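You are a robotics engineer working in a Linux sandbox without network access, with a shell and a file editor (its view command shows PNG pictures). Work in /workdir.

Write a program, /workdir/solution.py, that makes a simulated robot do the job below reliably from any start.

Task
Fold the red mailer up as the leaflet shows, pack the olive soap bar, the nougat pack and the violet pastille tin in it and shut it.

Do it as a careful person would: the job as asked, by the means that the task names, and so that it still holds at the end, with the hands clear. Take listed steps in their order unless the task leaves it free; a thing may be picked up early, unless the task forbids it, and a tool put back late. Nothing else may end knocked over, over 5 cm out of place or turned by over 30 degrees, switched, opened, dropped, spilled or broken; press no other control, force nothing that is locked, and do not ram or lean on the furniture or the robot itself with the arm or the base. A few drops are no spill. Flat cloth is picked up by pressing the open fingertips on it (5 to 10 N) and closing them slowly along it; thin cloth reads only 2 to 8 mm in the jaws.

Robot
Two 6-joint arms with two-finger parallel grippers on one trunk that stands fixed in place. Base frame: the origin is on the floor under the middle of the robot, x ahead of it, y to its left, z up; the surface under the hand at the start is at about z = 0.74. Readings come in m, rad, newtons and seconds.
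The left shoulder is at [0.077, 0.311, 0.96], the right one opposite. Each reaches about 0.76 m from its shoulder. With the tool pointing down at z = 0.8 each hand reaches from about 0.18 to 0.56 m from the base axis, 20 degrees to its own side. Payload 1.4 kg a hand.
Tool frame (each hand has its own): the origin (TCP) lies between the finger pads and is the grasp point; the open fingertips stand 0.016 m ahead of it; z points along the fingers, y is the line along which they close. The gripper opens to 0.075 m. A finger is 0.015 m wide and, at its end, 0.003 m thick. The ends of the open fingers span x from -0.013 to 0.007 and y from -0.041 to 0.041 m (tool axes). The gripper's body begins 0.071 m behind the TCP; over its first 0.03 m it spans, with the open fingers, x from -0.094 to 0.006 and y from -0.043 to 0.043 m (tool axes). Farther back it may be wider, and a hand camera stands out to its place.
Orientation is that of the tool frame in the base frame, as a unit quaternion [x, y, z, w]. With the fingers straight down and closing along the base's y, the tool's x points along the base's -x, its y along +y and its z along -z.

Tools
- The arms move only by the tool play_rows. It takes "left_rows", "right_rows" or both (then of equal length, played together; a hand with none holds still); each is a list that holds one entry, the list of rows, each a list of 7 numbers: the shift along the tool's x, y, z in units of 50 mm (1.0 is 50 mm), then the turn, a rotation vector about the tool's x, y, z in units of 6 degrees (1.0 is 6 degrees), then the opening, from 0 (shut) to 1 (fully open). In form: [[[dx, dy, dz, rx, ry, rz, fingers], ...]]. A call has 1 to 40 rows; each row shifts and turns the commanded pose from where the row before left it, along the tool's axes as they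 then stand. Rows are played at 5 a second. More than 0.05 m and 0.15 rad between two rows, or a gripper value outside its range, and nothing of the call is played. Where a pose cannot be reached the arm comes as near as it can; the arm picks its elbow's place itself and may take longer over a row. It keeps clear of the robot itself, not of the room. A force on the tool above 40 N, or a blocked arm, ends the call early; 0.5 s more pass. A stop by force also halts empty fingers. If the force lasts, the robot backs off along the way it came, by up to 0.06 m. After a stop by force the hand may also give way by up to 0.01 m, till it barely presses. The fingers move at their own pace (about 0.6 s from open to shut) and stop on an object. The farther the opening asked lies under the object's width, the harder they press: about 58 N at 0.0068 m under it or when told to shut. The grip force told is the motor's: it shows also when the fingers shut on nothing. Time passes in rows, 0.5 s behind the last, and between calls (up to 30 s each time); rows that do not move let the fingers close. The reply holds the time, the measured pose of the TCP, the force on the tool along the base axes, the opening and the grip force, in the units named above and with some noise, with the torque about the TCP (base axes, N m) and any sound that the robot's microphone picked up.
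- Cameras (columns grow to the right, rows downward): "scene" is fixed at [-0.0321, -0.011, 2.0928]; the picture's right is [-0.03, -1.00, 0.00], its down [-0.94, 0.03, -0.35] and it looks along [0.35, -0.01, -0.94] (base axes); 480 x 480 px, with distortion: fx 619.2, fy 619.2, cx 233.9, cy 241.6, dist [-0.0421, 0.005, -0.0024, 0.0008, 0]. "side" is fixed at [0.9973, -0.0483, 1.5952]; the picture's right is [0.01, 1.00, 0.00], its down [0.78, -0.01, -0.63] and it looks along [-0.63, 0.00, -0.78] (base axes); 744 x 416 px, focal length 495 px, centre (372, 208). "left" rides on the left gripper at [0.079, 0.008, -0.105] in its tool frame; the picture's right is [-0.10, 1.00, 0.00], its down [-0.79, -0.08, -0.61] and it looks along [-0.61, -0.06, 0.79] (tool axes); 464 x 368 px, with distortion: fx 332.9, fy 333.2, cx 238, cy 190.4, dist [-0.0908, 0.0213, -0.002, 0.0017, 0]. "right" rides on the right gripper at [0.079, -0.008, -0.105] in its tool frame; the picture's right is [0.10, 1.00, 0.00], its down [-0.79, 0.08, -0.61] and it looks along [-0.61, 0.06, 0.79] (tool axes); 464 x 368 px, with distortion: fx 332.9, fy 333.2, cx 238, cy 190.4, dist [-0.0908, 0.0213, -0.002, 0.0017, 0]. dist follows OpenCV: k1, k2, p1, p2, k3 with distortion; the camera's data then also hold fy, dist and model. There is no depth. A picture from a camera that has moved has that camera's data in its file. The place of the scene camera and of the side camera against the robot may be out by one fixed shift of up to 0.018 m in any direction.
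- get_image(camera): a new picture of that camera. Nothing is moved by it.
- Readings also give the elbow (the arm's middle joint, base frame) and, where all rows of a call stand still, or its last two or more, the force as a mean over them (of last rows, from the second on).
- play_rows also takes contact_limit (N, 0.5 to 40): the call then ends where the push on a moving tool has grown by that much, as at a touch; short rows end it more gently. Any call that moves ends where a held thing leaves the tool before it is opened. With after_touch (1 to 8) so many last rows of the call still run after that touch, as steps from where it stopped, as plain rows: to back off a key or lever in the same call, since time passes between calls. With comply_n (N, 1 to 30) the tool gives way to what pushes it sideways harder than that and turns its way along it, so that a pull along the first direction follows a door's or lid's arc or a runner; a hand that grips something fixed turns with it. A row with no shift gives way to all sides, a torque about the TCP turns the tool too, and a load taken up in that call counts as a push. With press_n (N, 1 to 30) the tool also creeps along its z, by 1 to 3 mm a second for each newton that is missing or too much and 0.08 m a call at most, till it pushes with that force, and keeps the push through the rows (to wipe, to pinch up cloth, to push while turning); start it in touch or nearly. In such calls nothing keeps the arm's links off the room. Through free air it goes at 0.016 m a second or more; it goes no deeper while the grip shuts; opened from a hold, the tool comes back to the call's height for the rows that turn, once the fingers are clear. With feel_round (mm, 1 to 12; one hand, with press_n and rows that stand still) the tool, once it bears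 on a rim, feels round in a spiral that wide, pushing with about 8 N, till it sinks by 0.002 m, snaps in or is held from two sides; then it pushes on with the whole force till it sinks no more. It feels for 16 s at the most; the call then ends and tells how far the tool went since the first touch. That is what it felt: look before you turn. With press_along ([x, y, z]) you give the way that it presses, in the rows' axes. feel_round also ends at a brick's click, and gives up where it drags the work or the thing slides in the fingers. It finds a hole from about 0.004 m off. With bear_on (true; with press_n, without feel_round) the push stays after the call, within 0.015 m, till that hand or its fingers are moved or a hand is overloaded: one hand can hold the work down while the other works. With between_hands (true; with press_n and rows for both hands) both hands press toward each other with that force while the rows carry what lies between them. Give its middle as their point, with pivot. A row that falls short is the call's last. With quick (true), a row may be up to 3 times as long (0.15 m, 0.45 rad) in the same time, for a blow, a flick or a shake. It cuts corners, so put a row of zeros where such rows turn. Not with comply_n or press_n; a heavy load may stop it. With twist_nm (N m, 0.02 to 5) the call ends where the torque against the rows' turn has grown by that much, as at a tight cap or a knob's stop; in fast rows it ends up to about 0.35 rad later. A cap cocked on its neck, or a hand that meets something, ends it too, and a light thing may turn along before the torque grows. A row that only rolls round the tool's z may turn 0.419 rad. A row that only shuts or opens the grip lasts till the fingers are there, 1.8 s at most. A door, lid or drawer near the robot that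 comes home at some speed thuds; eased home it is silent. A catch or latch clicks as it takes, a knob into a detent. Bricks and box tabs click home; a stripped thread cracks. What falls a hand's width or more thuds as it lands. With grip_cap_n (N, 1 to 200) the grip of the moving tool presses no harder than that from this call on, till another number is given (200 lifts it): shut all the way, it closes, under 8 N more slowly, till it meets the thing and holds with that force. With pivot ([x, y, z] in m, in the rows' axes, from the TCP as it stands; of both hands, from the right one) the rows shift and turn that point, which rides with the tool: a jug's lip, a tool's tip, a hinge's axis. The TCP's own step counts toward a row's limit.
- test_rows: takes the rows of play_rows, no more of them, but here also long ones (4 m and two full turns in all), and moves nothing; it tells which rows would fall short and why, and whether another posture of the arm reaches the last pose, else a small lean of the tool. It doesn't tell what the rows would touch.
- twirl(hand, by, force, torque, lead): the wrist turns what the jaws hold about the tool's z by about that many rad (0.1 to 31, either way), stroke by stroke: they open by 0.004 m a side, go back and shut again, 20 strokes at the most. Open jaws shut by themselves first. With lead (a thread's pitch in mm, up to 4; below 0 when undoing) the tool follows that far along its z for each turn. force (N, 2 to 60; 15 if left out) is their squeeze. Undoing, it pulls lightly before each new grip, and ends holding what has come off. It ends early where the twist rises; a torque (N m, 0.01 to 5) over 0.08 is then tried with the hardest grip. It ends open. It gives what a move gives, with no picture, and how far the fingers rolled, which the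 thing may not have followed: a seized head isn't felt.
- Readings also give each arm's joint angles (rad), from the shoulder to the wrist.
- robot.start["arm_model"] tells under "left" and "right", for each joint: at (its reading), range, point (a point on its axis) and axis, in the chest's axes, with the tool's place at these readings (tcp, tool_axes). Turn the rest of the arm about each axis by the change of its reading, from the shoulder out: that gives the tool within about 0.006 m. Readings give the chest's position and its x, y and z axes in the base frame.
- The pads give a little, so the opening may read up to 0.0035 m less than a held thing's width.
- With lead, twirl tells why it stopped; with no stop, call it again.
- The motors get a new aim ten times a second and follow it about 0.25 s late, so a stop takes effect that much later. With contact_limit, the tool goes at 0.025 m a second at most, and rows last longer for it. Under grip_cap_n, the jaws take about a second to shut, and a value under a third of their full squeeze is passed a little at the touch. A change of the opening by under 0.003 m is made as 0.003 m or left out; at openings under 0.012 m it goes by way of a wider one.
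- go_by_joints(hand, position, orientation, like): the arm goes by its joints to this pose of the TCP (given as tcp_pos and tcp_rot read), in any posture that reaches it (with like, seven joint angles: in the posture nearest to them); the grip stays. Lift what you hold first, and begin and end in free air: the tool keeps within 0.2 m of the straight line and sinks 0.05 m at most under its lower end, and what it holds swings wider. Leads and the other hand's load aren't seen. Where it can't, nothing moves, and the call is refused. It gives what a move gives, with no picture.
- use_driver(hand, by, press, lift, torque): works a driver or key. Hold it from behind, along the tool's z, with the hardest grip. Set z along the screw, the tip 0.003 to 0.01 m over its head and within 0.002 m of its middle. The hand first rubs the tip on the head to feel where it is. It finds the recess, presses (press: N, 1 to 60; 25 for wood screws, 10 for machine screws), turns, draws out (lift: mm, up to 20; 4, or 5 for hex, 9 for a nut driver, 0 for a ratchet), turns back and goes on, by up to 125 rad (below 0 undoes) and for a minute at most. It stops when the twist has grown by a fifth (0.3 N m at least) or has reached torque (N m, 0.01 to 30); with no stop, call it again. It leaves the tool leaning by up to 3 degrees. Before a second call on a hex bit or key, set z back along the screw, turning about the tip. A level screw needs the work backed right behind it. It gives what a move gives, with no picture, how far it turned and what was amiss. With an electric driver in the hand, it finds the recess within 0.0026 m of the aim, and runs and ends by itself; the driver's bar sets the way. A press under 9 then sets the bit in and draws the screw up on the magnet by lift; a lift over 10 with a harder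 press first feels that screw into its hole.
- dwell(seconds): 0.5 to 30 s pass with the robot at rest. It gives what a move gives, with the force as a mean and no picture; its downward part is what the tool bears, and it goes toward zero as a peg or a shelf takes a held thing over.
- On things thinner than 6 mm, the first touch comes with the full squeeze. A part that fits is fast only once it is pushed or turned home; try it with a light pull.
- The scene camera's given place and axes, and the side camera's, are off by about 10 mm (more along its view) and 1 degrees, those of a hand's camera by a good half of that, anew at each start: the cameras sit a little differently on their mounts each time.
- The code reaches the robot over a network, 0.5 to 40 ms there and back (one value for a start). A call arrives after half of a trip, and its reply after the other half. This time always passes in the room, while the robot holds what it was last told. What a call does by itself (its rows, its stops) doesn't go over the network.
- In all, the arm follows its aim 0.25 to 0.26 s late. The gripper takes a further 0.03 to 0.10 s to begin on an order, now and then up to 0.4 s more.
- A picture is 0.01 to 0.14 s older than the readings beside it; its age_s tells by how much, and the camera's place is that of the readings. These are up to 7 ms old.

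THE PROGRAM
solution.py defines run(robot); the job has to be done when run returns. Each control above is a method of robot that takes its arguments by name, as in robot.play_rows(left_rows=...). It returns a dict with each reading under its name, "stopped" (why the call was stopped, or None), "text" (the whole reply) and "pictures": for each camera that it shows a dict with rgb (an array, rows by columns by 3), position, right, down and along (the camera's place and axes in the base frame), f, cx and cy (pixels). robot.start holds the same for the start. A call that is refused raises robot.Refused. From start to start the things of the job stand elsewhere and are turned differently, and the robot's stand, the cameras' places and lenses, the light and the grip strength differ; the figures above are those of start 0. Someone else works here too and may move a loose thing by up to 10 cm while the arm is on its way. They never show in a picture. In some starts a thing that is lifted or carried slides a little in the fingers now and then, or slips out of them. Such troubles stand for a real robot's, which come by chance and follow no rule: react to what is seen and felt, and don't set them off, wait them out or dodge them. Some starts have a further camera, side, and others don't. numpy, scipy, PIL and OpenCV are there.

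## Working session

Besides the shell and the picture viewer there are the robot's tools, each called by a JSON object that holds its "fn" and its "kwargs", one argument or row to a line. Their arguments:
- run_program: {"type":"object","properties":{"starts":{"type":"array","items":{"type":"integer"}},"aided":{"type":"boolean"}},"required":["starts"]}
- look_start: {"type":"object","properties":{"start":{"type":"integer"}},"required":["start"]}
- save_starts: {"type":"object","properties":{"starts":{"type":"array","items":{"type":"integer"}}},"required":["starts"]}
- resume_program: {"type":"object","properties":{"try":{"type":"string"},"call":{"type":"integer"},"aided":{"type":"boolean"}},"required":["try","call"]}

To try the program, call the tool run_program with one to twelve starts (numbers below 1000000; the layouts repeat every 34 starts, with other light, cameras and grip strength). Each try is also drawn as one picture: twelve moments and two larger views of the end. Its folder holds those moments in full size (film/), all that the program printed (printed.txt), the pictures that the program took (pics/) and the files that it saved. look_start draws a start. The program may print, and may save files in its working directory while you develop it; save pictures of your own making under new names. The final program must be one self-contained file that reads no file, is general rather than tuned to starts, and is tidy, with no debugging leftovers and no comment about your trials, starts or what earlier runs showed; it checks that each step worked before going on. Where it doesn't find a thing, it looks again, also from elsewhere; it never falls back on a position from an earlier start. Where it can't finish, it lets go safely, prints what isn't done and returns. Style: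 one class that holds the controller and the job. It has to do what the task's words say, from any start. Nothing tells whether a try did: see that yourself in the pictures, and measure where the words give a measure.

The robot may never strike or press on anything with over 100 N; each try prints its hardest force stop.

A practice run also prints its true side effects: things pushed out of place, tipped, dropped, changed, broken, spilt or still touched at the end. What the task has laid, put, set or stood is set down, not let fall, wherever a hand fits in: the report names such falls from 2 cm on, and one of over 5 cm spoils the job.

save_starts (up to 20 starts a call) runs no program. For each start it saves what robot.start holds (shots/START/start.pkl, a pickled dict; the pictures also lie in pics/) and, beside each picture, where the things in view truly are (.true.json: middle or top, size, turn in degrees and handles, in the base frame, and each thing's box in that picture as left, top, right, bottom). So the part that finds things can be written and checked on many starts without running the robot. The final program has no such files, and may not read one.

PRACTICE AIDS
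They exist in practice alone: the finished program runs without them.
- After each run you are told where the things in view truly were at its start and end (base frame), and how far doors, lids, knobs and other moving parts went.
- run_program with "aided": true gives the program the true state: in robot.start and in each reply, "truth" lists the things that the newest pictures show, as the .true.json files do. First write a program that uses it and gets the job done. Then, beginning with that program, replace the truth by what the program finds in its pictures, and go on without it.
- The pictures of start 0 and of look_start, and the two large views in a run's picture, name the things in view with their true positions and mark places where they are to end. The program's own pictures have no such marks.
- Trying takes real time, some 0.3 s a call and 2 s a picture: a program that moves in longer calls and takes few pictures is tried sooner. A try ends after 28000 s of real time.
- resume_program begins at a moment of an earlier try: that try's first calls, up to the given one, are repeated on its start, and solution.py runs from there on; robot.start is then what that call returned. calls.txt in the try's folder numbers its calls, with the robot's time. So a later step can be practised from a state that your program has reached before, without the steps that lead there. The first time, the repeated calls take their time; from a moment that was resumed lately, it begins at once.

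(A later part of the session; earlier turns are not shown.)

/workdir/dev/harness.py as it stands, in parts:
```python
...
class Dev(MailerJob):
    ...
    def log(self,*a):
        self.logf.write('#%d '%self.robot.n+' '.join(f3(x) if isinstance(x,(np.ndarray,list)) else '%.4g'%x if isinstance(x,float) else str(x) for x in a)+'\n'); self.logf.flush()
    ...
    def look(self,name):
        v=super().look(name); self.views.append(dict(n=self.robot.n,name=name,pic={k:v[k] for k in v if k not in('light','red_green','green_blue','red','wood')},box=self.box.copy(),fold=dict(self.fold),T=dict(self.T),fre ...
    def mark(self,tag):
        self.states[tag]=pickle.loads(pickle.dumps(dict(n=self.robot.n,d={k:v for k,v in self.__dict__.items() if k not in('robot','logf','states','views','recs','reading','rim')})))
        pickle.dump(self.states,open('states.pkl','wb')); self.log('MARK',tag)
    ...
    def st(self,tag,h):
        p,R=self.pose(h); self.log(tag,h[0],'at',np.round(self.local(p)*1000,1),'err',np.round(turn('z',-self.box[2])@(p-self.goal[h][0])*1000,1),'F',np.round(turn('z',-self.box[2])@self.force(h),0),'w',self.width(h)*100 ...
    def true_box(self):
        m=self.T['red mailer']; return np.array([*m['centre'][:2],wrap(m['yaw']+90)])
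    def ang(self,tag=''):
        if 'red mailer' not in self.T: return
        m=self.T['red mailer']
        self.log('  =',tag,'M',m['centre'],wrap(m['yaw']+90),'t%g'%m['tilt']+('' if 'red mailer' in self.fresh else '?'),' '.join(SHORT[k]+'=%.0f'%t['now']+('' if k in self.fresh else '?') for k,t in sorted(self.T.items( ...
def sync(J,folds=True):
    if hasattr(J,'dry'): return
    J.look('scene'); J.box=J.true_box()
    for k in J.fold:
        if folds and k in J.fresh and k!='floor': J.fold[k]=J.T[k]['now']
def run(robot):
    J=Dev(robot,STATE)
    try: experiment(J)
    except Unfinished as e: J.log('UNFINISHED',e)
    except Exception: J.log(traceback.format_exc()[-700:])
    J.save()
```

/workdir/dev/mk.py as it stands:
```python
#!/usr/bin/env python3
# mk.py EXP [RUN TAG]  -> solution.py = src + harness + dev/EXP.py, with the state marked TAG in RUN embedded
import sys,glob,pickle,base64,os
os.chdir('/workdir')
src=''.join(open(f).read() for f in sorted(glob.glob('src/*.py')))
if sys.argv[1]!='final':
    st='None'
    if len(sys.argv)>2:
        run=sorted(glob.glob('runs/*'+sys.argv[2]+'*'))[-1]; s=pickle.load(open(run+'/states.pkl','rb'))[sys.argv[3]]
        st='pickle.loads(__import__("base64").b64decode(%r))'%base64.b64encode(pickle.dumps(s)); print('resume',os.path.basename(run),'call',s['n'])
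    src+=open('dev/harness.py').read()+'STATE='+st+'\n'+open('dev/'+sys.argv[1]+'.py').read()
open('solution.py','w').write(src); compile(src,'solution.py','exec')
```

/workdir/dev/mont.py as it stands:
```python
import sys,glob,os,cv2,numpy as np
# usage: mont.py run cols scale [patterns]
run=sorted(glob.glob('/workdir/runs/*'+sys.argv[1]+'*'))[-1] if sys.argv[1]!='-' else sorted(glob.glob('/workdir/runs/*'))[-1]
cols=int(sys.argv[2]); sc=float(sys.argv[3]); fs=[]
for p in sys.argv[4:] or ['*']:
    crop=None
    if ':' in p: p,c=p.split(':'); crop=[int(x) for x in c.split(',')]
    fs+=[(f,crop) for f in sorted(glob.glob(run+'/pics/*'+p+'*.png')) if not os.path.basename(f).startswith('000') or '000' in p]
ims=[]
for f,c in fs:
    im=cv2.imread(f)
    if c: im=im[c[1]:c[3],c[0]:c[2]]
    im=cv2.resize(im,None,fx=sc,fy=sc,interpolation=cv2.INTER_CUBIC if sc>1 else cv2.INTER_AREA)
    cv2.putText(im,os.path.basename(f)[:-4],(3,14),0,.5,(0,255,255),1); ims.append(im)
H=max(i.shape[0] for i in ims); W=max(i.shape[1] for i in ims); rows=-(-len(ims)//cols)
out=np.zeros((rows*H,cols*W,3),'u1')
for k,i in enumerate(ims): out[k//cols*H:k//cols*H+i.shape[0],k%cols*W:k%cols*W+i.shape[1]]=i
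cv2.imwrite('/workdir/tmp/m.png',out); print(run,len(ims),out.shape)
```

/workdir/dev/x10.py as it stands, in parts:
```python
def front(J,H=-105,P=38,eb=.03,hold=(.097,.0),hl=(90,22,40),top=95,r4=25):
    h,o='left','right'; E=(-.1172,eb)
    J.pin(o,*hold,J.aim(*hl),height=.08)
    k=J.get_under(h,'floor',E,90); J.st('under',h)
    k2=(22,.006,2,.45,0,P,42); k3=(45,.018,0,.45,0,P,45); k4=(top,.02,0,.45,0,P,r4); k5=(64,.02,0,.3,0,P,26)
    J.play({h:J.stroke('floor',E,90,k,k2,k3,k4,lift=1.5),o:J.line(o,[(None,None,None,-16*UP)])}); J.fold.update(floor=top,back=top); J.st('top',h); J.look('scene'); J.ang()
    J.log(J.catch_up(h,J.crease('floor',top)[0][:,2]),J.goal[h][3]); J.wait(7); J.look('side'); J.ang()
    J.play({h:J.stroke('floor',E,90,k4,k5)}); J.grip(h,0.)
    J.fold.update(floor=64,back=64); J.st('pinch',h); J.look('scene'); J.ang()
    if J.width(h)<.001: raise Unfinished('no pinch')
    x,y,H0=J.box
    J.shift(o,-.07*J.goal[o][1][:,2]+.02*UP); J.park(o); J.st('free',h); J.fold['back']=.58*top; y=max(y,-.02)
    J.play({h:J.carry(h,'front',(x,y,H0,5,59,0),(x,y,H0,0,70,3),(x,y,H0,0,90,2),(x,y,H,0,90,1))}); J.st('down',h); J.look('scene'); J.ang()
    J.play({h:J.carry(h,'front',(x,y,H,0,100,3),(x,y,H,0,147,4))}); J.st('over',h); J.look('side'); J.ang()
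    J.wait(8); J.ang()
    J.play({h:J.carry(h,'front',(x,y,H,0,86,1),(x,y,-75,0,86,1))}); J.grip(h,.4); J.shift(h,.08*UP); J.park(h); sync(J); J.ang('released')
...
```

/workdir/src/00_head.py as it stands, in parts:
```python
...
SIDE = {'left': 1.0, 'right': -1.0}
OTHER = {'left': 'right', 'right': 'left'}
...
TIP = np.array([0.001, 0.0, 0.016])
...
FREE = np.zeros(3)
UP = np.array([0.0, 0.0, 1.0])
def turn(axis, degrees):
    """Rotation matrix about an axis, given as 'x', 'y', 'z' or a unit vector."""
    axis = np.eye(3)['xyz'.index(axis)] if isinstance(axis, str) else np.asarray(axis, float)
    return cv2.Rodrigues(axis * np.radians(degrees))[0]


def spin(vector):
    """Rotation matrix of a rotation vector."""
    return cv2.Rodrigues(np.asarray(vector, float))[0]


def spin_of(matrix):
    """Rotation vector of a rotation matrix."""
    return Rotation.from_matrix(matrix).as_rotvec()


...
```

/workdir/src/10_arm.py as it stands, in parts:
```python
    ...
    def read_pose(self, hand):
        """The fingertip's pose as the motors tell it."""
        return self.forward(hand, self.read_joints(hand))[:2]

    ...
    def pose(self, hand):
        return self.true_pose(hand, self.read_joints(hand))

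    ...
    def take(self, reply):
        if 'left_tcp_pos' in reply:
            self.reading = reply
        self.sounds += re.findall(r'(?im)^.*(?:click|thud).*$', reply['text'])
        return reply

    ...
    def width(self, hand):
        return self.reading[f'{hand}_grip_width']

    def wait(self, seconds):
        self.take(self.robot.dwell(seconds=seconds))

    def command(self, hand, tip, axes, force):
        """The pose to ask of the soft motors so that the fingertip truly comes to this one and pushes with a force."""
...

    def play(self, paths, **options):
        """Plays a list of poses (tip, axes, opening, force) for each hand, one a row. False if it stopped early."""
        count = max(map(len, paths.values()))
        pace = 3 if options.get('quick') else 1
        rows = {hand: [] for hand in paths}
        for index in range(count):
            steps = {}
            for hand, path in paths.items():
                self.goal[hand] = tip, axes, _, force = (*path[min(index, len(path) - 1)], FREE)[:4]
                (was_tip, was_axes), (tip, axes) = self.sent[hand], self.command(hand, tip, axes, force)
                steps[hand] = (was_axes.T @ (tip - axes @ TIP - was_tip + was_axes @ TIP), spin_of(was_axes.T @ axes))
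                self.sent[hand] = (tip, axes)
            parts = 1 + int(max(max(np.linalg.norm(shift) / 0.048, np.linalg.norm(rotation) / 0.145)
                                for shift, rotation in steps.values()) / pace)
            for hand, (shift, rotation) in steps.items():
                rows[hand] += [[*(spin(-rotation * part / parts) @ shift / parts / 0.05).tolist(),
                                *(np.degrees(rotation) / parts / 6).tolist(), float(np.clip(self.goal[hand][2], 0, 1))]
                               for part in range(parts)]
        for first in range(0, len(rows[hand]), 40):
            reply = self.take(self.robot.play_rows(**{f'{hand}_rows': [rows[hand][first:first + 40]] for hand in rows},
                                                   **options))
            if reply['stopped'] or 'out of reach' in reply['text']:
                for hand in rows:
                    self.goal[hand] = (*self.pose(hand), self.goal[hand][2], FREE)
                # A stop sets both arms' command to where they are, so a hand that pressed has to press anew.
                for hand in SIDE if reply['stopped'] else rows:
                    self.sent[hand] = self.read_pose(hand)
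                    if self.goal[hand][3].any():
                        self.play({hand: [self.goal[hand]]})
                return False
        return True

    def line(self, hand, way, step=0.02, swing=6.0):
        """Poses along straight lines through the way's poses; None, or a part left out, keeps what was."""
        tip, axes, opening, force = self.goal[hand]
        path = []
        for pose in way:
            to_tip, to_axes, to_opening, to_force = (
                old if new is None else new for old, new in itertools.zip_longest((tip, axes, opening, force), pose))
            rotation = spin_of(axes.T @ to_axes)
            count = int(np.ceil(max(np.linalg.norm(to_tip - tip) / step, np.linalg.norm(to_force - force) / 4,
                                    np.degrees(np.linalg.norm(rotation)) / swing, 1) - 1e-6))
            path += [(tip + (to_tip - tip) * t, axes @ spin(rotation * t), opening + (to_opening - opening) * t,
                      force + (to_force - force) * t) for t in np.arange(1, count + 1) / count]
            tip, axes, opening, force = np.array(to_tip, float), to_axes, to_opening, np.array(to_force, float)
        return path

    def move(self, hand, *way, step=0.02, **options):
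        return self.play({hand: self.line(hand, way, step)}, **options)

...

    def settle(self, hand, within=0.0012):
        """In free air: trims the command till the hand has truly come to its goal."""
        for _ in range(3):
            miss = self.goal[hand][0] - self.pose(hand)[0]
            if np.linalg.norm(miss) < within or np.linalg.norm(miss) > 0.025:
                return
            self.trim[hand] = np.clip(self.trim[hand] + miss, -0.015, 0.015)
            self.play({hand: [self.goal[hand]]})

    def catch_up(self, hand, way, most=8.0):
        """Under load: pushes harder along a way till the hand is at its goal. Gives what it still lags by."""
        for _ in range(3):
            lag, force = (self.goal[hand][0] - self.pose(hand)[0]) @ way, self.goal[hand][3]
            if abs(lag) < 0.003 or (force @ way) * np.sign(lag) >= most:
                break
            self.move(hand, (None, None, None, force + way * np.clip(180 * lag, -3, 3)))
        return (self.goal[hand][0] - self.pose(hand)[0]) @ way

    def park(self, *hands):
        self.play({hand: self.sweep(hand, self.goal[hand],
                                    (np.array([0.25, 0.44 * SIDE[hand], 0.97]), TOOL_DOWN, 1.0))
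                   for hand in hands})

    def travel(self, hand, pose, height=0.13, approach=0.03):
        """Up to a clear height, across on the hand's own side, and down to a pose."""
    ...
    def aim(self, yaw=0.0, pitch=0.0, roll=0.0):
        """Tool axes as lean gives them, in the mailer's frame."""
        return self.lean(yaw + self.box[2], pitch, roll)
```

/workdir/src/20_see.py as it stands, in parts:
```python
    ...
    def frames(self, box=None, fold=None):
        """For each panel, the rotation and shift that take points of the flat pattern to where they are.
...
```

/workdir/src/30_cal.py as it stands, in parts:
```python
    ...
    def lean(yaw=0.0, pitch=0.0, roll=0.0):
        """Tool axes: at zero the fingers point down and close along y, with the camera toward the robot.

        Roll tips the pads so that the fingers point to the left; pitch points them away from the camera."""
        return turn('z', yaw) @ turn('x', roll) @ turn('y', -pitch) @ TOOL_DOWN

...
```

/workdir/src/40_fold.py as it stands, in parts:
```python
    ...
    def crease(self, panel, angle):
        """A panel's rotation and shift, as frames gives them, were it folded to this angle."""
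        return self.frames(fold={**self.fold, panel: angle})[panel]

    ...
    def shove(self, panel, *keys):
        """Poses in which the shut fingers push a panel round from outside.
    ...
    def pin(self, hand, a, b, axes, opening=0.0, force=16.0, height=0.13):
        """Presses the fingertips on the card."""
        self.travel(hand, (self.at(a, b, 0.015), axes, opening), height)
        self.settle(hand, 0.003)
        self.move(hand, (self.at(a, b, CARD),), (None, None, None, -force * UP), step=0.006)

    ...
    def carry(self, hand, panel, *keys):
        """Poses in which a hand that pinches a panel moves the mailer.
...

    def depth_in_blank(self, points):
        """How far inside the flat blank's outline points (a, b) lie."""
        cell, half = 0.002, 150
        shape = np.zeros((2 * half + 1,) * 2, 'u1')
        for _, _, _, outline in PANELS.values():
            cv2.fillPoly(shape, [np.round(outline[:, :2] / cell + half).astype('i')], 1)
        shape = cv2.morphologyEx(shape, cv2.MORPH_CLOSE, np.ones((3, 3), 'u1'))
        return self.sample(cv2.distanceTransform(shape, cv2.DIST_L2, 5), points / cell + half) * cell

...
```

```bash
cd /workdir; dev/lg
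```

```text
== runs/037_start6
#69 under l at [-99.7 23.4 25] err [-2.8 .2 -2.7] F [0 2 -2] w 39
#70 STOP [('left', 'row 23: the arm would meet the other arm; short by .003 m and .0 rad')]
#70 top l at [88.6 21.3 152.5] err [0 0 0] F [-10 0 -2] w 33.3
#71 = M [.42 -.096 .795] -62 t99 back=98 front=4
#71 0 [0 0 0]
#73 = M [.421 -.096 .795] -62 t99 back=98 front=4
#75 pinch l at [3.4 17.6 131.1] err [2.9 -4.5 -5.7] F [-0 -1 -0] w 2
#76 = M [.408 -.073 .793] -62 t70 back=70 front=-7
#78 free l at [8.1 12.2 131.3] err [7.6 -9.9 -5.5] F [1 -0 1] w 2
#79 down l at [-23.3 31.4 39.2] err [19.4 9.3 .6] F [2 1 1] w 2
#80 = M [.399 -.058 .747] -104 t3 back=47 front=84 RO=2
#81 over l at [3.9 28.8 22.8] err [20.7 6.7 10.6] F [-8 -6 10] w 2.2
#82 = M [.395 -.056 .744] -106 t3 back=38 front=141 LFE=-5 RFE=-5
#83 = M [.395 -.055 .742] -106 t1 back=36 front=143 LFE=-13 RFE=-13
#88 = released M [.401 -.043 .741] -75 t0 back=40? front=83? LFE=-1? lid=-1? RFE=-1?
#88 MARK front
#91 pinch r at [-60.9 -77 3.3] err [-4.4 -32 -34.2] F [-3 1 20] w 0
#92 turned r at [-82.6 -13.3 2.5] err [-26.1 31.7 -34.9] F [-6 10 22] w 0
#96 = turned M [.397 -.046 .741] -75 t0 back=43? front=58? LFE=-1? lid=-1? RFE=-1?
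#96 MARK turned
#96 UNREACH left [.5494 .0964 .8825] -.02489 [.4176 1.111 .4153 1.335 1.413 -.7589]
#97 STOP stopped in row 25 (left hand): the force on the tool passed its limit at 42 N (the readings are from after the [('left', "row 24: the arm can't take that pose from this posture; short by .009 m and .0 rad")]
#97 UNFINISHED dev: stopped
```

```bash
cd /workdir; cat > dev/x12.py <<'E'
def experiment(J):
    J.max_stops=9; R=J.robot; J.park('left','right'); p=np.array(J.reading['left_tcp_pos']); J.log(p)
    r=J.take(R.play_rows(left_rows=[[[-.9,0,0,0,0,0,1]]*9])); J.log(r['text'][:900]); J.log(np.array(r['left_tcp_pos'])-p)
    r=J.take(R.play_rows(left_rows=[[[.9,0,0,0,0,0,1]]*3])); J.log(np.array(r['left_tcp_pos'])-p)
    r=J.take(R.play_rows(left_rows=[[[-.9,0,0,0,0,0,1]]*6+[[.9,0,0,0,0,0,1]]*6])); J.log(r['text'][:300]); J.log(np.array(r['left_tcp_pos'])-p)
    J.log([k for k in r])
E
python3 dev/mk.py x12 031 placed
```

```text
resume 031_start6 call 61
```

{"fn": "resume_program", "kwargs": {
  "try": "031_start6",
  "call": 61
}}

```text
start 6: the program ran to its end; ended at 113 s after 4 calls; force stops 0; side effects: none; picture: runs/038_start6/film.png
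truly, at the start (base frame, m): red mailer middle [0.417, -0.08, 0.741], turned -90.0 degrees; olive soap bar middle [0.566, 0.16, 0.748], turned -23.0 degrees; red mailer inside top [0.421, -0.08, 0.743], turned -90.0 degrees; nougat pack middle [0.536, -0.344, 0.748], turned -64.0 degrees; violet pastille tin middle [0.382, 0.238, 0.748], turned -32.0 degrees; red mailer right front ear middle [0.333, -0.194, 0.741], turned to -0.0 degrees (shut 90.0, open 0.0); red mailer front wall middle [0.332, -0.08, 0.741], turned to 0.0 degrees (shut 90.0, open 0.0); red mailer left front ear middle [0.333, 0.034, 0.741], turned to -0.0 degrees (shut 90.0, open 0.0); red mailer right outer wall middle [0.417, -0.205, 0.741], turned to -0.0 degrees (shut 90.0, open 0.0); red mailer right wall top middle [0.417, -0.24, 0.741], turned to 0.0 degrees (shut 90.0, open 0.0); red mailer left wall top middle [0.417, 0.08, 0.741], turned to 0.0 degrees (shut 90.0, open 0.0); red mailer left inner wall middle [0.417, 0.114, 0.741], turned to 0.0 degrees (shut 90.0, open 0.0); red mailer left outer wall middle [0.417, 0.045, 0.741], turned to -0.0 degrees (shut 90.0, open 0.0); red mailer right inner wall middle [0.417, -0.274, 0.741], turned to 0.0 degrees (shut 90.0, open 0.0); red mailer right back ear middle [0.501, -0.194, 0.741], turned to 0.0 degrees (shut 90.0, open 0.0); red mailer back wall middle [0.503, -0.08, 0.741], turned to -0.0 degrees (shut 90.0, open 0.0)
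truly, at the end (base frame, m): red mailer middle [0.391, -0.042, 0.742], turned -152.0 degrees; olive soap bar middle [0.578, 0.157, 0.748], turned -7.0 degrees; red mailer inside top [0.393, -0.046, 0.743], turned -152.0 degrees; nougat pack middle [0.536, -0.344, 0.748], turned -64.0 degrees; violet pastille tin middle [0.382, 0.238, 0.748], turned -32.0 degrees; small tower leg middle [0.299, -0.414, 0.766], turned -90.0 degrees; small tower leg middle [0.305, -0.483, 0.766], turned 90.0 degrees; tower arch middle [0.368, -0.435, 0.762], turned -90.0 degrees; small tower leg middle [0.299, -0.546, 0.766], turned 0.0 degrees; tower arch middle [0.368, -0.52, 0.762], turned -90.0 degrees; tower arch middle [0.42, -0.435, 0.762], turned -90.0 degrees; small tower leg middle [0.299, -0.603, 0.766], turned -90.0 degrees; tower arch middle [0.42, -0.52, 0.762], turned -90.0 degrees; large tower leg middle [0.497, -0.431, 0.773], turned 180.0 degrees; narrow tower shaft middle [0.34, -0.66, 0.761], turned -90.0 degrees; large tower leg middle [0.487, -0.517, 0.773], turned -90.0 degrees
truly, parts that move: red mailer right front ear turns from 90 (shut) to 0 (open) degrees: -0 at the start, -0 to -0 on the way, -0 at the end; red mailer front wall turns from 90 (shut) to 0 (open) degrees: 0 at the start, 0 to 0 on the way, 0 at the end; red mailer left front ear turns from 90 (shut) to 0 (open) degrees: -0 at the start, -0 to -0 on the way, 0 at the end; red mailer right outer wall turns from 90 (shut) to 0 (open) degrees: -0 at the start, -0 to -0 on the way, -0 at the end; red mailer right wall top turns from 90 (shut) to 0 (open) degrees: 0 at the start, 0 to 0 on the way, 0 at the end; red mailer left wall top turns from 90 (shut) to 0 (open) degrees: 0 at the start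, 0 to 0.1 on the way, 0.1 at the end; red mailer left inner wall turns from 90 (shut) to 0 (open) degrees: 0 at the start, 0 to 0.1 on the way, 0.1 at the end; red mailer left outer wall turns from 90 (shut) to 0 (open) degrees: -0 at the start, -0 to -0 on the way, 0 at the end
```

```bash
cd /workdir; dev/lg
```

```text
== runs/038_start6
#62 [.2496 .4533 .9806]
#63 STOP [('left', 'row 5: joint 4 at its end (1 is at the shoulder')]
#63 clock: 110.3
left_tcp_pos: [.4728, .4636, .9945]
left_tcp_rot: [.014, .993, .053, .105]
left_ft_force: [-10.5, -3.7, -7.7]
left_torque: [.25, -.86, .01]
left_grip_width: .075
left_grip_force: .0
left_joint angles: [-.332, .684, .0, .834, 1.391, 1.599, -.363]
left_elbow: [.2369, .3611, 1.165]
left hand out of reach, approached as far as the arm can: row 5 (row 5: joint 4 at its end (1 is at the shoulder); short by .03 m and .0 rad)
right_tcp_pos: [.258, -.4358, .9803]
right_tcp_rot: [-.001, .999, .023, -.023]
right_ft_force: [-.1, .3, .2]
right_torque: [.02, .02, -.03]
right_grip_width: .075
right_grip_force: .1
right_joint angles: [-.522, .077, .0, 1.756, 1.372, 1.553, -.524]
right_elbow: [.0951, -.32, 1.2228]
left joints allow a turn about the tool's z of: [1.745, -2.443]
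chest position: [.0001, -.0001, .9601]
chest axes: [[1.0, -.0001, .0]
#63 [.2232 .0103 .0139]
#64 [.0569 -.0008 .004]
#65 STOP [('left', 'row 4: joint 4 at its end (1 is at the shoulder')]
#65 clock: 112.8
left_tcp_pos: [.4777, .456, .9938]
left_tcp_rot: [.013, .993, .053, .107]
left_ft_force: [-11.9, -3.2, -8.1]
left_torque: [.22, -.86, -.01]
left_grip_width: .075
left_grip_force: .0
left_joint angles: [-.312, .689, .0, .829, 1.386, 1.6, -.344]
left_elbow: [.239, .358,
#65 [.2281 .0027 .0132]
#65 >
 self.logf.write('#%d '%self.robot.n+' '.join(f3(x) if isinstance(x,(np.ndarray,list)) else '%.4g'%x if isinstance(x,float) else str(x) for x in a)+'\n'); self.logf.flush()
 ~~^^^
 File "solution.py", line 796, in f3
 def f3(a): return '['+' '.join('%.4g'%(round(float(x),4)) for x in np.ravel(a))+']'
 ~~~~~~~~^^^^^^^^^^^^^^^^^^^^^^^^^^^^^^^^^^^^^^^^^^^^^^^^^
 File "solution.py", line 796, in <genexpr>
 def f3(a): return '['+' '.join('%.4g'%(round(float(x),4)) for x in np.ravel(a))+']'
 ~~~~~^^^
ValueError: could not convert string to float: np.str_('stopped')
```

```bash
cd /workdir; python3 - <<'E'
s=open('src/10_arm.py').read()
a=s.index("    def play(self"); b=s.index("    def line(self")
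s=s[:a]+'''    def play(self, paths, **options):
        """Plays a list of poses (tip, axes, opening, force) for each hand, one a row. False if it ended early."""
        began = {hand: self.goal[hand][0] for hand in SIDE}
        rows, sent = {hand: [] for hand in paths}, {hand: [] for hand in paths}
        for index in range(max(map(len, paths.values()))):
            steps = {}
            for hand, path in paths.items():
                self.goal[hand] = tip, axes, _, force = (*path[min(index, len(path) - 1)], FREE)[:4]
                (was_tip, was_axes), (tip, axes) = self.sent[hand], self.command(hand, tip, axes, force)
                steps[hand] = (was_axes, was_tip - was_axes @ TIP,
                               was_axes.T @ (tip - axes @ TIP - was_tip + was_axes @ TIP), spin_of(was_axes.T @ axes))
                self.sent[hand] = (tip, axes)
            parts = 1 + int(max(max(np.linalg.norm(shift) / 0.048, np.linalg.norm(rotation) / 0.145)
                                for _, _, shift, rotation in steps.values()))
            for (hand, (axes, centre, shift, rotation)), part in itertools.product(steps.items(), range(parts)):
                rows[hand].append([*(spin(-rotation * part / parts) @ shift / parts / 0.05).tolist(),
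                                   *(np.degrees(rotation) / parts / 6).tolist(), float(np.clip(self.goal[hand][2], 0, 1))])
                turned = axes @ spin(rotation * (part + 1) / parts)
                sent[hand].append((centre + axes @ shift * (part + 1) / parts + turned @ TIP, turned))
        for first in range(0, len(rows[hand]), 40):
            reply = self.take(self.robot.play_rows(**{f'{hand}_rows': [rows[hand][first:first + 40]] for hand in rows},
                                                   **options))
            short = re.search(r'out of reach.*?row (\\d+)', reply['text'])
            if reply['stopped']:
                self.sent = {hand: self.read_pose(hand) for hand in SIDE}
            elif short:
                self.sent.update({hand: sent[hand][first + int(short[1]) - 1] for hand in rows})
            else:
                continue
            # A hand that was only holding takes up its push again; one that was on its way stays where it is.
            for hand in SIDE:
                if np.linalg.norm(self.goal[hand][0] - began[hand]) > 0.001 or not self.goal[hand][3].any():
                    self.goal[hand] = (*self.pose(hand), self.goal[hand][2], FREE)
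                elif len(paths) > 1 or hand not in paths:
                    self.play({hand: [self.goal[hand]]})
            return False
        return True

'''+s[b:]
old=s[s.index("    def settle("):s.index("    def catch_up(")]
new='''    def settle(self, hand, within=0.0012):
        """In free air: trims the command till the hand has truly come to its goal."""
        for _ in range(4):
            miss = self.goal[hand][0] - self.pose(hand)[0]
            if np.linalg.norm(miss) < within:
                return True
            if np.linalg.norm(miss) > 0.014:
                self.sent[hand], self.trim[hand] = self.read_pose(hand), FREE
            else:
                self.trim[hand] = np.clip(self.trim[hand] + miss, -0.012, 0.012)
            self.play({hand: [self.goal[hand]]})
        return np.linalg.norm(self.goal[hand][0] - self.pose(hand)[0]) < 0.005

'''
s=s.replace(old,new)
open('src/10_arm.py','w').write(s)
E
sed -i 's/top=95,r4=25)/top=92,r4=28)/' dev/x10.py; python3 dev/mk.py x10 031 placed
```

```text
resume 031_start6 call 61
```

{"fn": "resume_program", "kwargs": {
  "try": "031_start6",
  "call": 61,
  "aided": true
}}

```text
start 6: the program ran to its end; ended at 229 s after 52 calls; force stops 0; side effects: none; picture: runs/039_start6/film.png
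truly, at the start (base frame, m): red mailer middle [0.417, -0.08, 0.741], turned -90.0 degrees; olive soap bar middle [0.566, 0.16, 0.748], turned -23.0 degrees; red mailer inside top [0.421, -0.08, 0.743], turned -90.0 degrees; nougat pack middle [0.536, -0.344, 0.748], turned -64.0 degrees; violet pastille tin middle [0.382, 0.238, 0.748], turned -32.0 degrees; red mailer right front ear middle [0.333, -0.194, 0.741], turned to -0.0 degrees (shut 90.0, open 0.0); red mailer front wall middle [0.332, -0.08, 0.741], turned to 0.0 degrees (shut 90.0, open 0.0); red mailer left front ear middle [0.333, 0.034, 0.741], turned to -0.0 degrees (shut 90.0, open 0.0); red mailer right outer wall middle [0.417, -0.205, 0.741], turned to -0.0 degrees (shut 90.0, open 0.0); red mailer right wall top middle [0.417, -0.24, 0.741], turned to 0.0 degrees (shut 90.0, open 0.0); red mailer left wall top middle [0.417, 0.08, 0.741], turned to 0.0 degrees (shut 90.0, open 0.0); red mailer left inner wall middle [0.417, 0.114, 0.741], turned to 0.0 degrees (shut 90.0, open 0.0); red mailer left outer wall middle [0.417, 0.045, 0.741], turned to -0.0 degrees (shut 90.0, open 0.0); red mailer right inner wall middle [0.417, -0.274, 0.741], turned to 0.0 degrees (shut 90.0, open 0.0); red mailer right back ear middle [0.501, -0.194, 0.741], turned to 0.0 degrees (shut 90.0, open 0.0); red mailer back wall middle [0.503, -0.08, 0.741], turned to -0.0 degrees (shut 90.0, open 0.0)
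truly, at the end (base frame, m): red mailer middle [0.389, -0.038, 0.742], turned -119.0 degrees; olive soap bar middle [0.579, 0.165, 0.748], turned -13.0 degrees; red mailer inside top [0.393, -0.04, 0.743], turned -119.0 degrees; nougat pack middle [0.536, -0.344, 0.748], turned -64.0 degrees; violet pastille tin middle [0.382, 0.238, 0.748], turned -32.0 degrees; small tower leg middle [0.299, -0.414, 0.766], turned -90.0 degrees; small tower leg middle [0.305, -0.483, 0.766], turned 90.0 degrees; tower arch middle [0.368, -0.435, 0.762], turned -90.0 degrees; small tower leg middle [0.299, -0.546, 0.766], turned 0.0 degrees; tower arch middle [0.368, -0.52, 0.762], turned -90.0 degrees; tower arch middle [0.42, -0.435, 0.762], turned -90.0 degrees; small tower leg middle [0.299, -0.603, 0.766], turned -90.0 degrees; tower arch middle [0.42, -0.52, 0.762], turned -90.0 degrees; large tower leg middle [0.497, -0.431, 0.773], turned 180.0 degrees; large tower leg middle [0.487, -0.517, 0.773], turned -90.0 degrees; narrow tower shaft middle [0.34, -0.66, 0.761], turned -90.0 degrees
truly, parts that move: red mailer right front ear turns from 90 (shut) to 0 (open) degrees: -0 at the start, -18.2 to -0 on the way, -6.4 at the end; red mailer front wall turns from 90 (shut) to 0 (open) degrees: 0 at the start, -2.9 to 144.7 on the way, 85.4 at the end; red mailer left front ear turns from 90 (shut) to 0 (open) degrees: -0 at the start, -18.2 to -0 on the way, -6.4 at the end; red mailer right outer wall turns from 90 (shut) to 0 (open) degrees: -0 at the start, -0 to 0.8 on the way, -0 at the end; red mailer right wall top turns from 90 (shut) to 0 (open) degrees: 0 at the start, 0 to 0 on the way, -0 at the end; red mailer left wall top turns from 90 (shut) to 0 (open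) degrees: 0 at the start, 0 to 0.1 on the way, 0.1 at the end; red mailer left inner wall turns from 90 (shut) to 0 (open) degrees: 0 at the start, -0.1 to 0.1 on the way, -0.1 at the end; red mailer left outer wall turns from 90 (shut) to 0 (open) degrees: -0 at the start, -0 to 0.8 on the way, -0 at the end
```

```bash
cd /workdir; dev/lg
```

```text
== runs/039_start6
#69 under l at [-99.7 23.6 24.8] err [-2.8 .4 -2.9] F [0 2 -3] w 39
#70 top l at [84.2 21.5 153.4] err [-3 -.6 -4] F [-10 -1 -2] w 33.3
#71 = M [.42 -.095 .795] -62 t97 back=97 front=4
#71 .002838 [.7038 -1.324 -.0523]
#73 = M [.42 -.095 .795] -62 t97 back=97 front=4
#75 pinch l at [-3.2 19.5 130.6] err [-3.7 -2.6 -6.2] F [2 -1 0] w 2
#76 = M [.407 -.071 .792] -62 t67 back=67 front=-3
#78 free l at [-3.2 19.5 130.6] err [-3.7 -2.6 -6.2] F [2 -1 0] w 2
#79 down l at [-36 21.6 36.7] err [6.8 -.5 -1.8] F [1 1 1] w 2
#80 = M [.39 -.041 .743] -104 t1 back=47 front=86
#81 over l at [-9.7 21.1 25.7] err [7.1 -1 13.4] F [2 -0 6] w 2.2
#82 = M [.39 -.038 .746] -106 t4 back=37 front=141 LFE=-7 RFE=-7
#83 = M [.39 -.038 .742] -105 t1 back=33 front=145 LFE=-18 lid=-1 RFE=-18
#88 = released M [.396 -.03 .741] -75 t0 back=39? front=85? LFE=-6? lid=-1? RFE=-6?
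#88 MARK front
#92 pinch r at [-57.9 -46.9 36.3] err [-1.4 -1.9 -1.1] F [-1 1 1] w 2.2
#93 turned r at [-59.2 -43 36.7] err [-2.7 2 -.8] F [-0 2 2] w 2.2
#97 = turned M [.389 -.038 .741] -29 t0 back=42? front=86? LFE=-6? lid=-2? RFE=-6?
#97 MARK turned
#101 at r at [146.2 -171 99.1] err [-1.1 -1 -1.4] F [-2 2 -1] w 0
#102 lid0 r at [153.5 -111.1 96.5] err [-2.6 -1.1 4.2] F [-0 0 0] w 0
#103 = M [.389 -.038 .742] -29 t0 back=40 front=85? LFE=-6 lid=-2 RFE=-6?
#104 lid1 r at [60.1 -71.4 137.7] err [-.5 -1.4 .2] F [6 0 -2] w 0
#105 = M [.389 -.038 .742] -29 t0 back=40 front=85? LFE=-6 lid=-2 RFE=-6?
#106 lid2 r at [-53.2 -59.9 71.9] err [-.7 .1 2.9] F [1 -1 2] w 0
#107 = M [.389 -.038 .742] -29 t0 back=40? front=85 LFE=-6 lid=-2? RFE=-6
#113 = back M [.389 -.038 .742] -29 t0 back=40? front=85? LFE=-6? lid=-2? RFE=-6?
#113 MARK back
```

```bash
cd /workdir; python3 - <<'E'
s=open('dev/harness.py').read()
old=s[s.index("def sync("):s.index("def run(robot)")]
new='''def sync(J,folds=True):
    if hasattr(J,'dry'): return
    fresh=set()
    for c in ('side','scene'): J.look(c); fresh|=J.fresh
    J.box=J.true_box(); J.fresh=fresh
    for k in J.fold:
        if folds and k in J.T and k!='floor': J.fold[k]=J.T[k]['now']
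'''
open('dev/harness.py','w').write(s.replace(old,new))
s=open('src/40_fold.py').read()
s=s.replace("    def depth_in_blank(",'''    def hold(self, hand, b, to=None, pitch=25.0, force=8.0):
        """Pinches the standing front wall from above, slides the mailer to a pose and presses it on the table."""
        frame, origin = self.frames()['front']
        axes = turn('z', self.box[2]) @ turn('y', self.fold['front'] - 90) @ self.lean(-90 * SIDE[hand], pitch)
        tip = origin + frame @ [-0.092, b, 0]
        self.travel(hand, (tip + 0.04 * UP, axes, 0.4), height=0.12)
        self.settle(hand, 0.002)
        self.move(hand, (tip,), (None, None, 0.0), (None,))
        if self.width(hand) < 0.001:
            return False
        to = self.box if to is None else to
        self.play({hand: self.carry(hand, 'front', (*to, 0, 88, 1), (*to, 0, 88, force))})
        return True

    def let_go(self, hand, opening=0.4):
        self.move(hand, (None, None, None, FREE), (None, None, opening), (None,), (self.goal[hand][0] + 0.07 * UP,))

    def depth_in_blank(''')
open('src/40_fold.py','w').write(s)
E
cat > dev/x13.py <<'E'
def back(J,yaw=10,roll=62,end=147):
    h,o='right','left'; t=J.fold['back']; A=.208
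    J.pin(o,0,.187,J.aim(0,15,0),.85,force=16)
    K=[(t-7,A,-.16,yaw,0,roll),(t-7,A,-.085,yaw,0,roll),(90,A,-.06,yaw,0,roll-4),(end,A-.01,-.06,yaw,0,42)]
    J.travel(h,J.shove('back',K[0])[0],height=.15); J.settle(h,.003); J.st('at',h)
    J.play({h:J.shove('back',*K)}); J.fold['back']=end-4; J.st('lid',h); J.look('side'); J.ang()
    J.log(J.catch_up(h,J.crease('back',end)[0][:,2]),J.goal[h][3]); J.look('side'); J.ang()
    J.wait(8); J.fold['back']=86; J.play({h:J.shove('back',K[3],(72,A,-.07,yaw,0,roll-8),(72,A,-.19,yaw,0,roll-8))}); J.park(h); J.shift(o,.08*UP); J.park(o); sync(J); J.ang('back')
def ears(J,h,roll=62,end=140):
    s=SIDE[h]; o=OTHER[h]
    for name,sa,yaws in (('back',1,(0,0,10,32)),('front',-1,(-10,-10,0,0))):
        p=f'{h} {name} ear'; a=sa*.078
        K=[(-14,a,s*.13,s*yaws[0],0,-s*roll),(30,a,s*.13,s*yaws[1],0,-s*roll),(90,a,s*.127,s*yaws[2],0,-s*roll),(end,a,s*.127,s*yaws[3],0,-s*roll)]
        first=J.shove(p,K[0])[0]; out=J.aim(*K[0][3:])[:,2]
        J.travel(h,(first[0]-.05*out,*first[1:]),height=.1); J.settle(h,.002); J.move(h,first); J.st('at',h)
        J.play({h:J.shove(p,*K)}); J.st(name,h); J.look('side'); J.ang()
        J.log(J.catch_up(h,J.crease(p,end)[0][:,2],5),J.goal[h][3]); J.wait(7); J.look('side'); J.ang()
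        J.fold[p]=84; J.shift(h,-.09*J.goal[h][1][:,2]); J.st('out',h)
    J.park(h)
def experiment(J):
    sync(J); J.ang(); back(J); J.mark('back')
    if not 70<J.fold['back']: return
    J.hold('right',.02,(.39,-.02,0)); J.st('hold','right'); ears(J,'left'); J.let_go('right'); J.park('right'); sync(J); J.ang('L')
    J.hold('left',-.02,(.39,-.0,0)); J.st('hold','left'); ears(J,'right'); J.let_go('left'); J.park('left'); sync(J); J.ang('R'); J.mark('ears')
E
python3 dev/mk.py x13 039 turned; cat > tmp/d.py <<'E'
import sys; sys.path.insert(0,'/workdir/dev'); import fake,solution as S
fake.run(S.experiment,[[.39,-.04,-29],[.435,-.04,-29],[.375,.05,-29]],dict(front=85,back=41))
E
python3 tmp/d.py
```

```text
resume 039_start6 call 97
[0.39, -0.04, -29] back: card_r=4(RW) card_l=8(LW) | back: card_l=9(LW) | front: card_l=1(LW) | out: card_l=7(LW) | back: card_r=9(RW) | front: card_r=1(RW) | out: card_r=7(RW)
[0.435, -0.04, -29] back: card_r=4(RW) card_l=8(LW) | back: card_l=9(LW) | front: card_l=1(LW) | out: card_l=7(LW) | back: card_r=9(RW) | front: card_r=1(RW) | out: card_r=7(RW)
[0.375, 0.05, -29] back: card_r=4(RW) card_l=8(LW) | hold: card_r=8(flap) | back: card_l=9(LW) | front: card_l=1(LW) | out: card_l=7(LW) | back: card_r=9(RW) | front: card_r=1(RW) | out: card_r=7(RW)
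```

```bash
cd /workdir; sed -i "s/('front',-1,(-10,-10,0,0))/('front',-1,(0,0,12,17))/; s/('back',1,(0,0,10,32))/('back',1,(0,0,16,32))/" dev/x13.py; python3 dev/mk.py x13 039 turned; python3 tmp/d.py
```

```text
resume 039_start6 call 97
[0.39, -0.04, -29] back: card_r=4(RW) card_l=8(LW) | back: card_l=9(LW) | front: card_l=2(LFE) | back: card_r=9(RW) | front: card_r=2(RFE)
[0.435, -0.04, -29] back: card_r=4(RW) card_l=8(LW) | back: card_l=9(LW) | front: card_l=2(LFE) | back: card_r=9(RW) | front: card_r=2(RFE)
[0.375, 0.05, -29] back: card_r=4(RW) card_l=8(LW) | hold: card_r=8(flap) | back: card_l=9(LW) | front: card_l=2(LFE) | back: card_r=9(RW) | front: card_r=2(RFE)
```

{"fn": "resume_program", "kwargs": {
  "try": "039_start6",
  "call": 97,
  "aided": true
}}

```text
start 6: the program ran to its end; ended at 360 s after 68 calls; force stops 0; side effects: none; picture: runs/040_start6/film.png
truly, at the start (base frame, m): red mailer middle [0.417, -0.08, 0.741], turned -90.0 degrees; olive soap bar middle [0.566, 0.16, 0.748], turned -23.0 degrees; red mailer inside top [0.421, -0.08, 0.743], turned -90.0 degrees; nougat pack middle [0.536, -0.344, 0.748], turned -64.0 degrees; violet pastille tin middle [0.382, 0.238, 0.748], turned -32.0 degrees; red mailer right front ear middle [0.333, -0.194, 0.741], turned to -0.0 degrees (shut 90.0, open 0.0); red mailer front wall middle [0.332, -0.08, 0.741], turned to 0.0 degrees (shut 90.0, open 0.0); red mailer left front ear middle [0.333, 0.034, 0.741], turned to -0.0 degrees (shut 90.0, open 0.0); red mailer right outer wall middle [0.417, -0.205, 0.741], turned to -0.0 degrees (shut 90.0, open 0.0); red mailer right wall top middle [0.417, -0.24, 0.741], turned to 0.0 degrees (shut 90.0, open 0.0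); red mailer left wall top middle [0.417, 0.08, 0.741], turned to 0.0 degrees (shut 90.0, open 0.0); red mailer left inner wall middle [0.417, 0.114, 0.741], turned to 0.0 degrees (shut 90.0, open 0.0); red mailer left outer wall middle [0.417, 0.045, 0.741], turned to -0.0 degrees (shut 90.0, open 0.0); red mailer right inner wall middle [0.417, -0.274, 0.741], turned to 0.0 degrees (shut 90.0, open 0.0); red mailer right back ear middle [0.501, -0.194, 0.741], turned to 0.0 degrees (shut 90.0, open 0.0); red mailer back wall middle [0.503, -0.08, 0.741], turned to -0.0 degrees (shut 90.0, open 0.0)
truly, at the end (base frame, m): red mailer middle [0.394, -0.003, 0.741], turned -90.0 degrees; olive soap bar middle [0.579, 0.165, 0.748], turned -13.0 degrees; red mailer inside top [0.398, -0.003, 0.743], turned -90.0 degrees; nougat pack middle [0.536, -0.344, 0.748], turned -64.0 degrees; violet pastille tin middle [0.383, 0.246, 0.749], turned -36.0 degrees; small tower leg middle [0.299, -0.414, 0.766], turned -90.0 degrees; small tower leg middle [0.305, -0.483, 0.766], turned 90.0 degrees; tower arch middle [0.368, -0.435, 0.762], turned -90.0 degrees; small tower leg middle [0.299, -0.546, 0.766], turned 0.0 degrees; tower arch middle [0.368, -0.52, 0.762], turned -90.0 degrees; tower arch middle [0.42, -0.435, 0.762], turned -90.0 degrees; small tower leg middle [0.299, -0.603, 0.766], turned -90.0 degrees; tower arch middle [0.42, -0.52, 0.762], turned -90.0 degrees; large tower leg middle [0.497, -0.431, 0.773], turned 180.0 degrees; large tower leg middle [0.487, -0.517, 0.773], turned -90.0 degrees; narrow tower shaft middle [0.34, -0.66, 0.761], turned -90.0 degrees
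truly, parts that move: red mailer right front ear turns from 90 (shut) to 0 (open) degrees: -0 at the start, -18.2 to 144.9 on the way, 85.5 at the end; red mailer front wall turns from 90 (shut) to 0 (open) degrees: 0 at the start, -2.9 to 144.7 on the way, 85.9 at the end; red mailer left front ear turns from 90 (shut) to 0 (open) degrees: -0 at the start, -18.2 to 137.7 on the way, 80.9 at the end; red mailer right outer wall turns from 90 (shut) to 0 (open) degrees: -0 at the start, -0 to 0.8 on the way, 0.4 at the end; red mailer right wall top turns from 90 (shut) to 0 (open) degrees: 0 at the start, 0 to 0 on the way, 0 at the end; red mailer left wall top turns from 90 (shut) to 0 (open) degrees: 0 at the start, 0 to 1.8 on the way, 0.2 at the end; red mailer left inner wall turns from 90 (shut) to 0 (open) degrees: 0 at the start, -0.2 to 0.1 on the way, -0.2 at the end; red mailer left outer wall turns from 90 (shut) to 0 (open) degrees: -0 at the start, -2.1 to 0.8 on the way, 0.4 at the end
```

```bash
cd /workdir; dev/lg
```

```text
== runs/040_start6
#99 = M [.389 -.038 .741] -29 t0 back=42? front=86? LFE=-6? lid=-2? RFE=-6?
#103 at r at [180.8 -160.1 88.4] err [-.3 -.1 0] F [-6 1 1] w 0
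#104 lid r at [-54.7 -53.2 94.6] err [9.1 6.8 10.1] F [1 -0 3] w 0
#105 = M [.389 -.038 .742] -29 t0 back=42? front=85 LFE=-6 LO=-2 LT=1 LW=-13 lid=10 RFE=-6
#107 .001547 [-1.607 .8908 -2.829]
#108 = M [.389 -.038 .742] -29 t0 back=42? front=85 LBE=-4 LFE=-6 LW=-4 lid=14 RFE=-6
#115 = back M [.369 -.042 .742] -21 t0 back=81? front=85? LBE=-1? LFE=-6? lid=1? RBE=-2? RFE=-6?
#115 MARK back
#119 hold r at [-55.2 18.8 36.8] err [.2 -1.2 -2.6] F [3 2 9] w 2.5
#122 at l at [79.7 126.2 23.9] err [1.1 .2 2.1] F [0 -0 2] w 0
#123 back l at [27.8 65.1 29] err [-2.7 0 -.8] F [1 2 4] w 0
#124 = M [.392 -.022 .741] 0 t0 back=72 front=87 LBE=125 LFE=-6 lid=1 RBE=-1? RFE=-6
#124 .001929 [0 0 0]
#126 = M [.392 -.022 .741] 0 t0 back=72 front=87 LBE=125 LFE=-6 lid=1 RBE=-1? RFE=-6
#127 out l at [-14.3 131.9 69.8] err [-2.6 -.6 -2.1] F [1 -1 -3] w 0
#130 at l at [-93.9 119 26.4] err [2 -2 2.4] F [1 1 1] w 0
#131 front l at [-21.4 68.3 28.1] err [4.7 2.4 1.6] F [0 1 -0] w 0
#132 = M [.392 -.022 .742] 0 t0 back=72 front=87 LBE=73 LFE=129 lid=1 RBE=-1? RFE=-6
#133 .0002301 [-.7162 -.6013 -.025]
#135 = M [.392 -.022 .742] 0 t0 back=72 front=87 LBE=73 LFE=138 lid=1 RBE=-1? RFE=-6
#136 out l at [-49.3 142.3 67.2] err [-0 .5 -1.6] F [0 -2 -4] w 0
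#141 = L M [.392 -.022 .741] 0 t0 back=72? front=86? LBE=73? LFE=81? lid=1? RBE=-1? RFE=-6?
#144 hold l at [-56.2 -22.9 39.1] err [-.9 -2.9 -.4] F [0 -2 8] w 2.5
#147 at r at [85.5 -126.7 16.7] err [2.5 -1.1 -.5] F [7 -3 -2] w 0
#148 back r at [34.2 -66.8 29.8] err [-1.2 -2 -3.1] F [-1 -2 1] w 0
#149 = M [.394 -.003 .741] 0 t0 back=69 front=87 LBE=73 LFE=81 RBE=132 RFE=-6
#149 .001439 [0 0 0]
#151 = M [.394 -.003 .741] 0 t0 back=69 front=87 LBE=73 LFE=81 RBE=132 RFE=-6
#152 out r at [-5.8 -131.5 71] err [.9 .6 -4.1] F [0 2 -4] w 0
#154 at r at [-95.9 -120.3 25.6] err [0 .7 1.5] F [1 -2 0] w 0
#155 front r at [-20.5 -68.9 24.7] err [5.6 -3.1 -1.8] F [1 -2 4] w 0
#156 = M [.394 -.003 .742] 0 t0 back=69 front=87 LBE=73 LFE=81 RBE=78 RFE=136
#157 .0005339 [-.8568 .7194 -.0299]
#159 = M [.394 -.003 .742] 0 t0 back=69 front=87 LBE=73 LFE=81 RBE=78 RFE=145
#160 out r at [-45.8 -143.1 65.4] err [3.6 -1.3 -3.3] F [0 2 -2] w 0
#165 = R M [.394 -.003 .741] 0 t0 back=69? front=86? LBE=73? LFE=81? RBE=78? RFE=86?
#165 MARK ears
```

```bash
cd /workdir; ls runs/040_start6/pics | grep png | tr '\n' ' '; python3 dev/mont.py 040_start6 3 0.62 '*_side.png:130,40,620,416'
```

```text
127_scene.png 128_side.png 129_scene.png 136_side.png 139_side.png 147_side.png 148_scene.png 158_side.png 161_side.png 168_side.png 171_side.png 177_side.png 178_scene.png 187_side.png 189_side.png 195_side.png 198_side.png 204_side.png 205_scene.png Traceback (most recent call last):
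  File "/workdir/dev/mont.py", line 15, in <module>
    H=max(i.shape[0] for i in ims); W=max(i.shape[1] for i in ims); rows=-(-len(ims)//cols)
ValueError: max() iterable argument is empty
```

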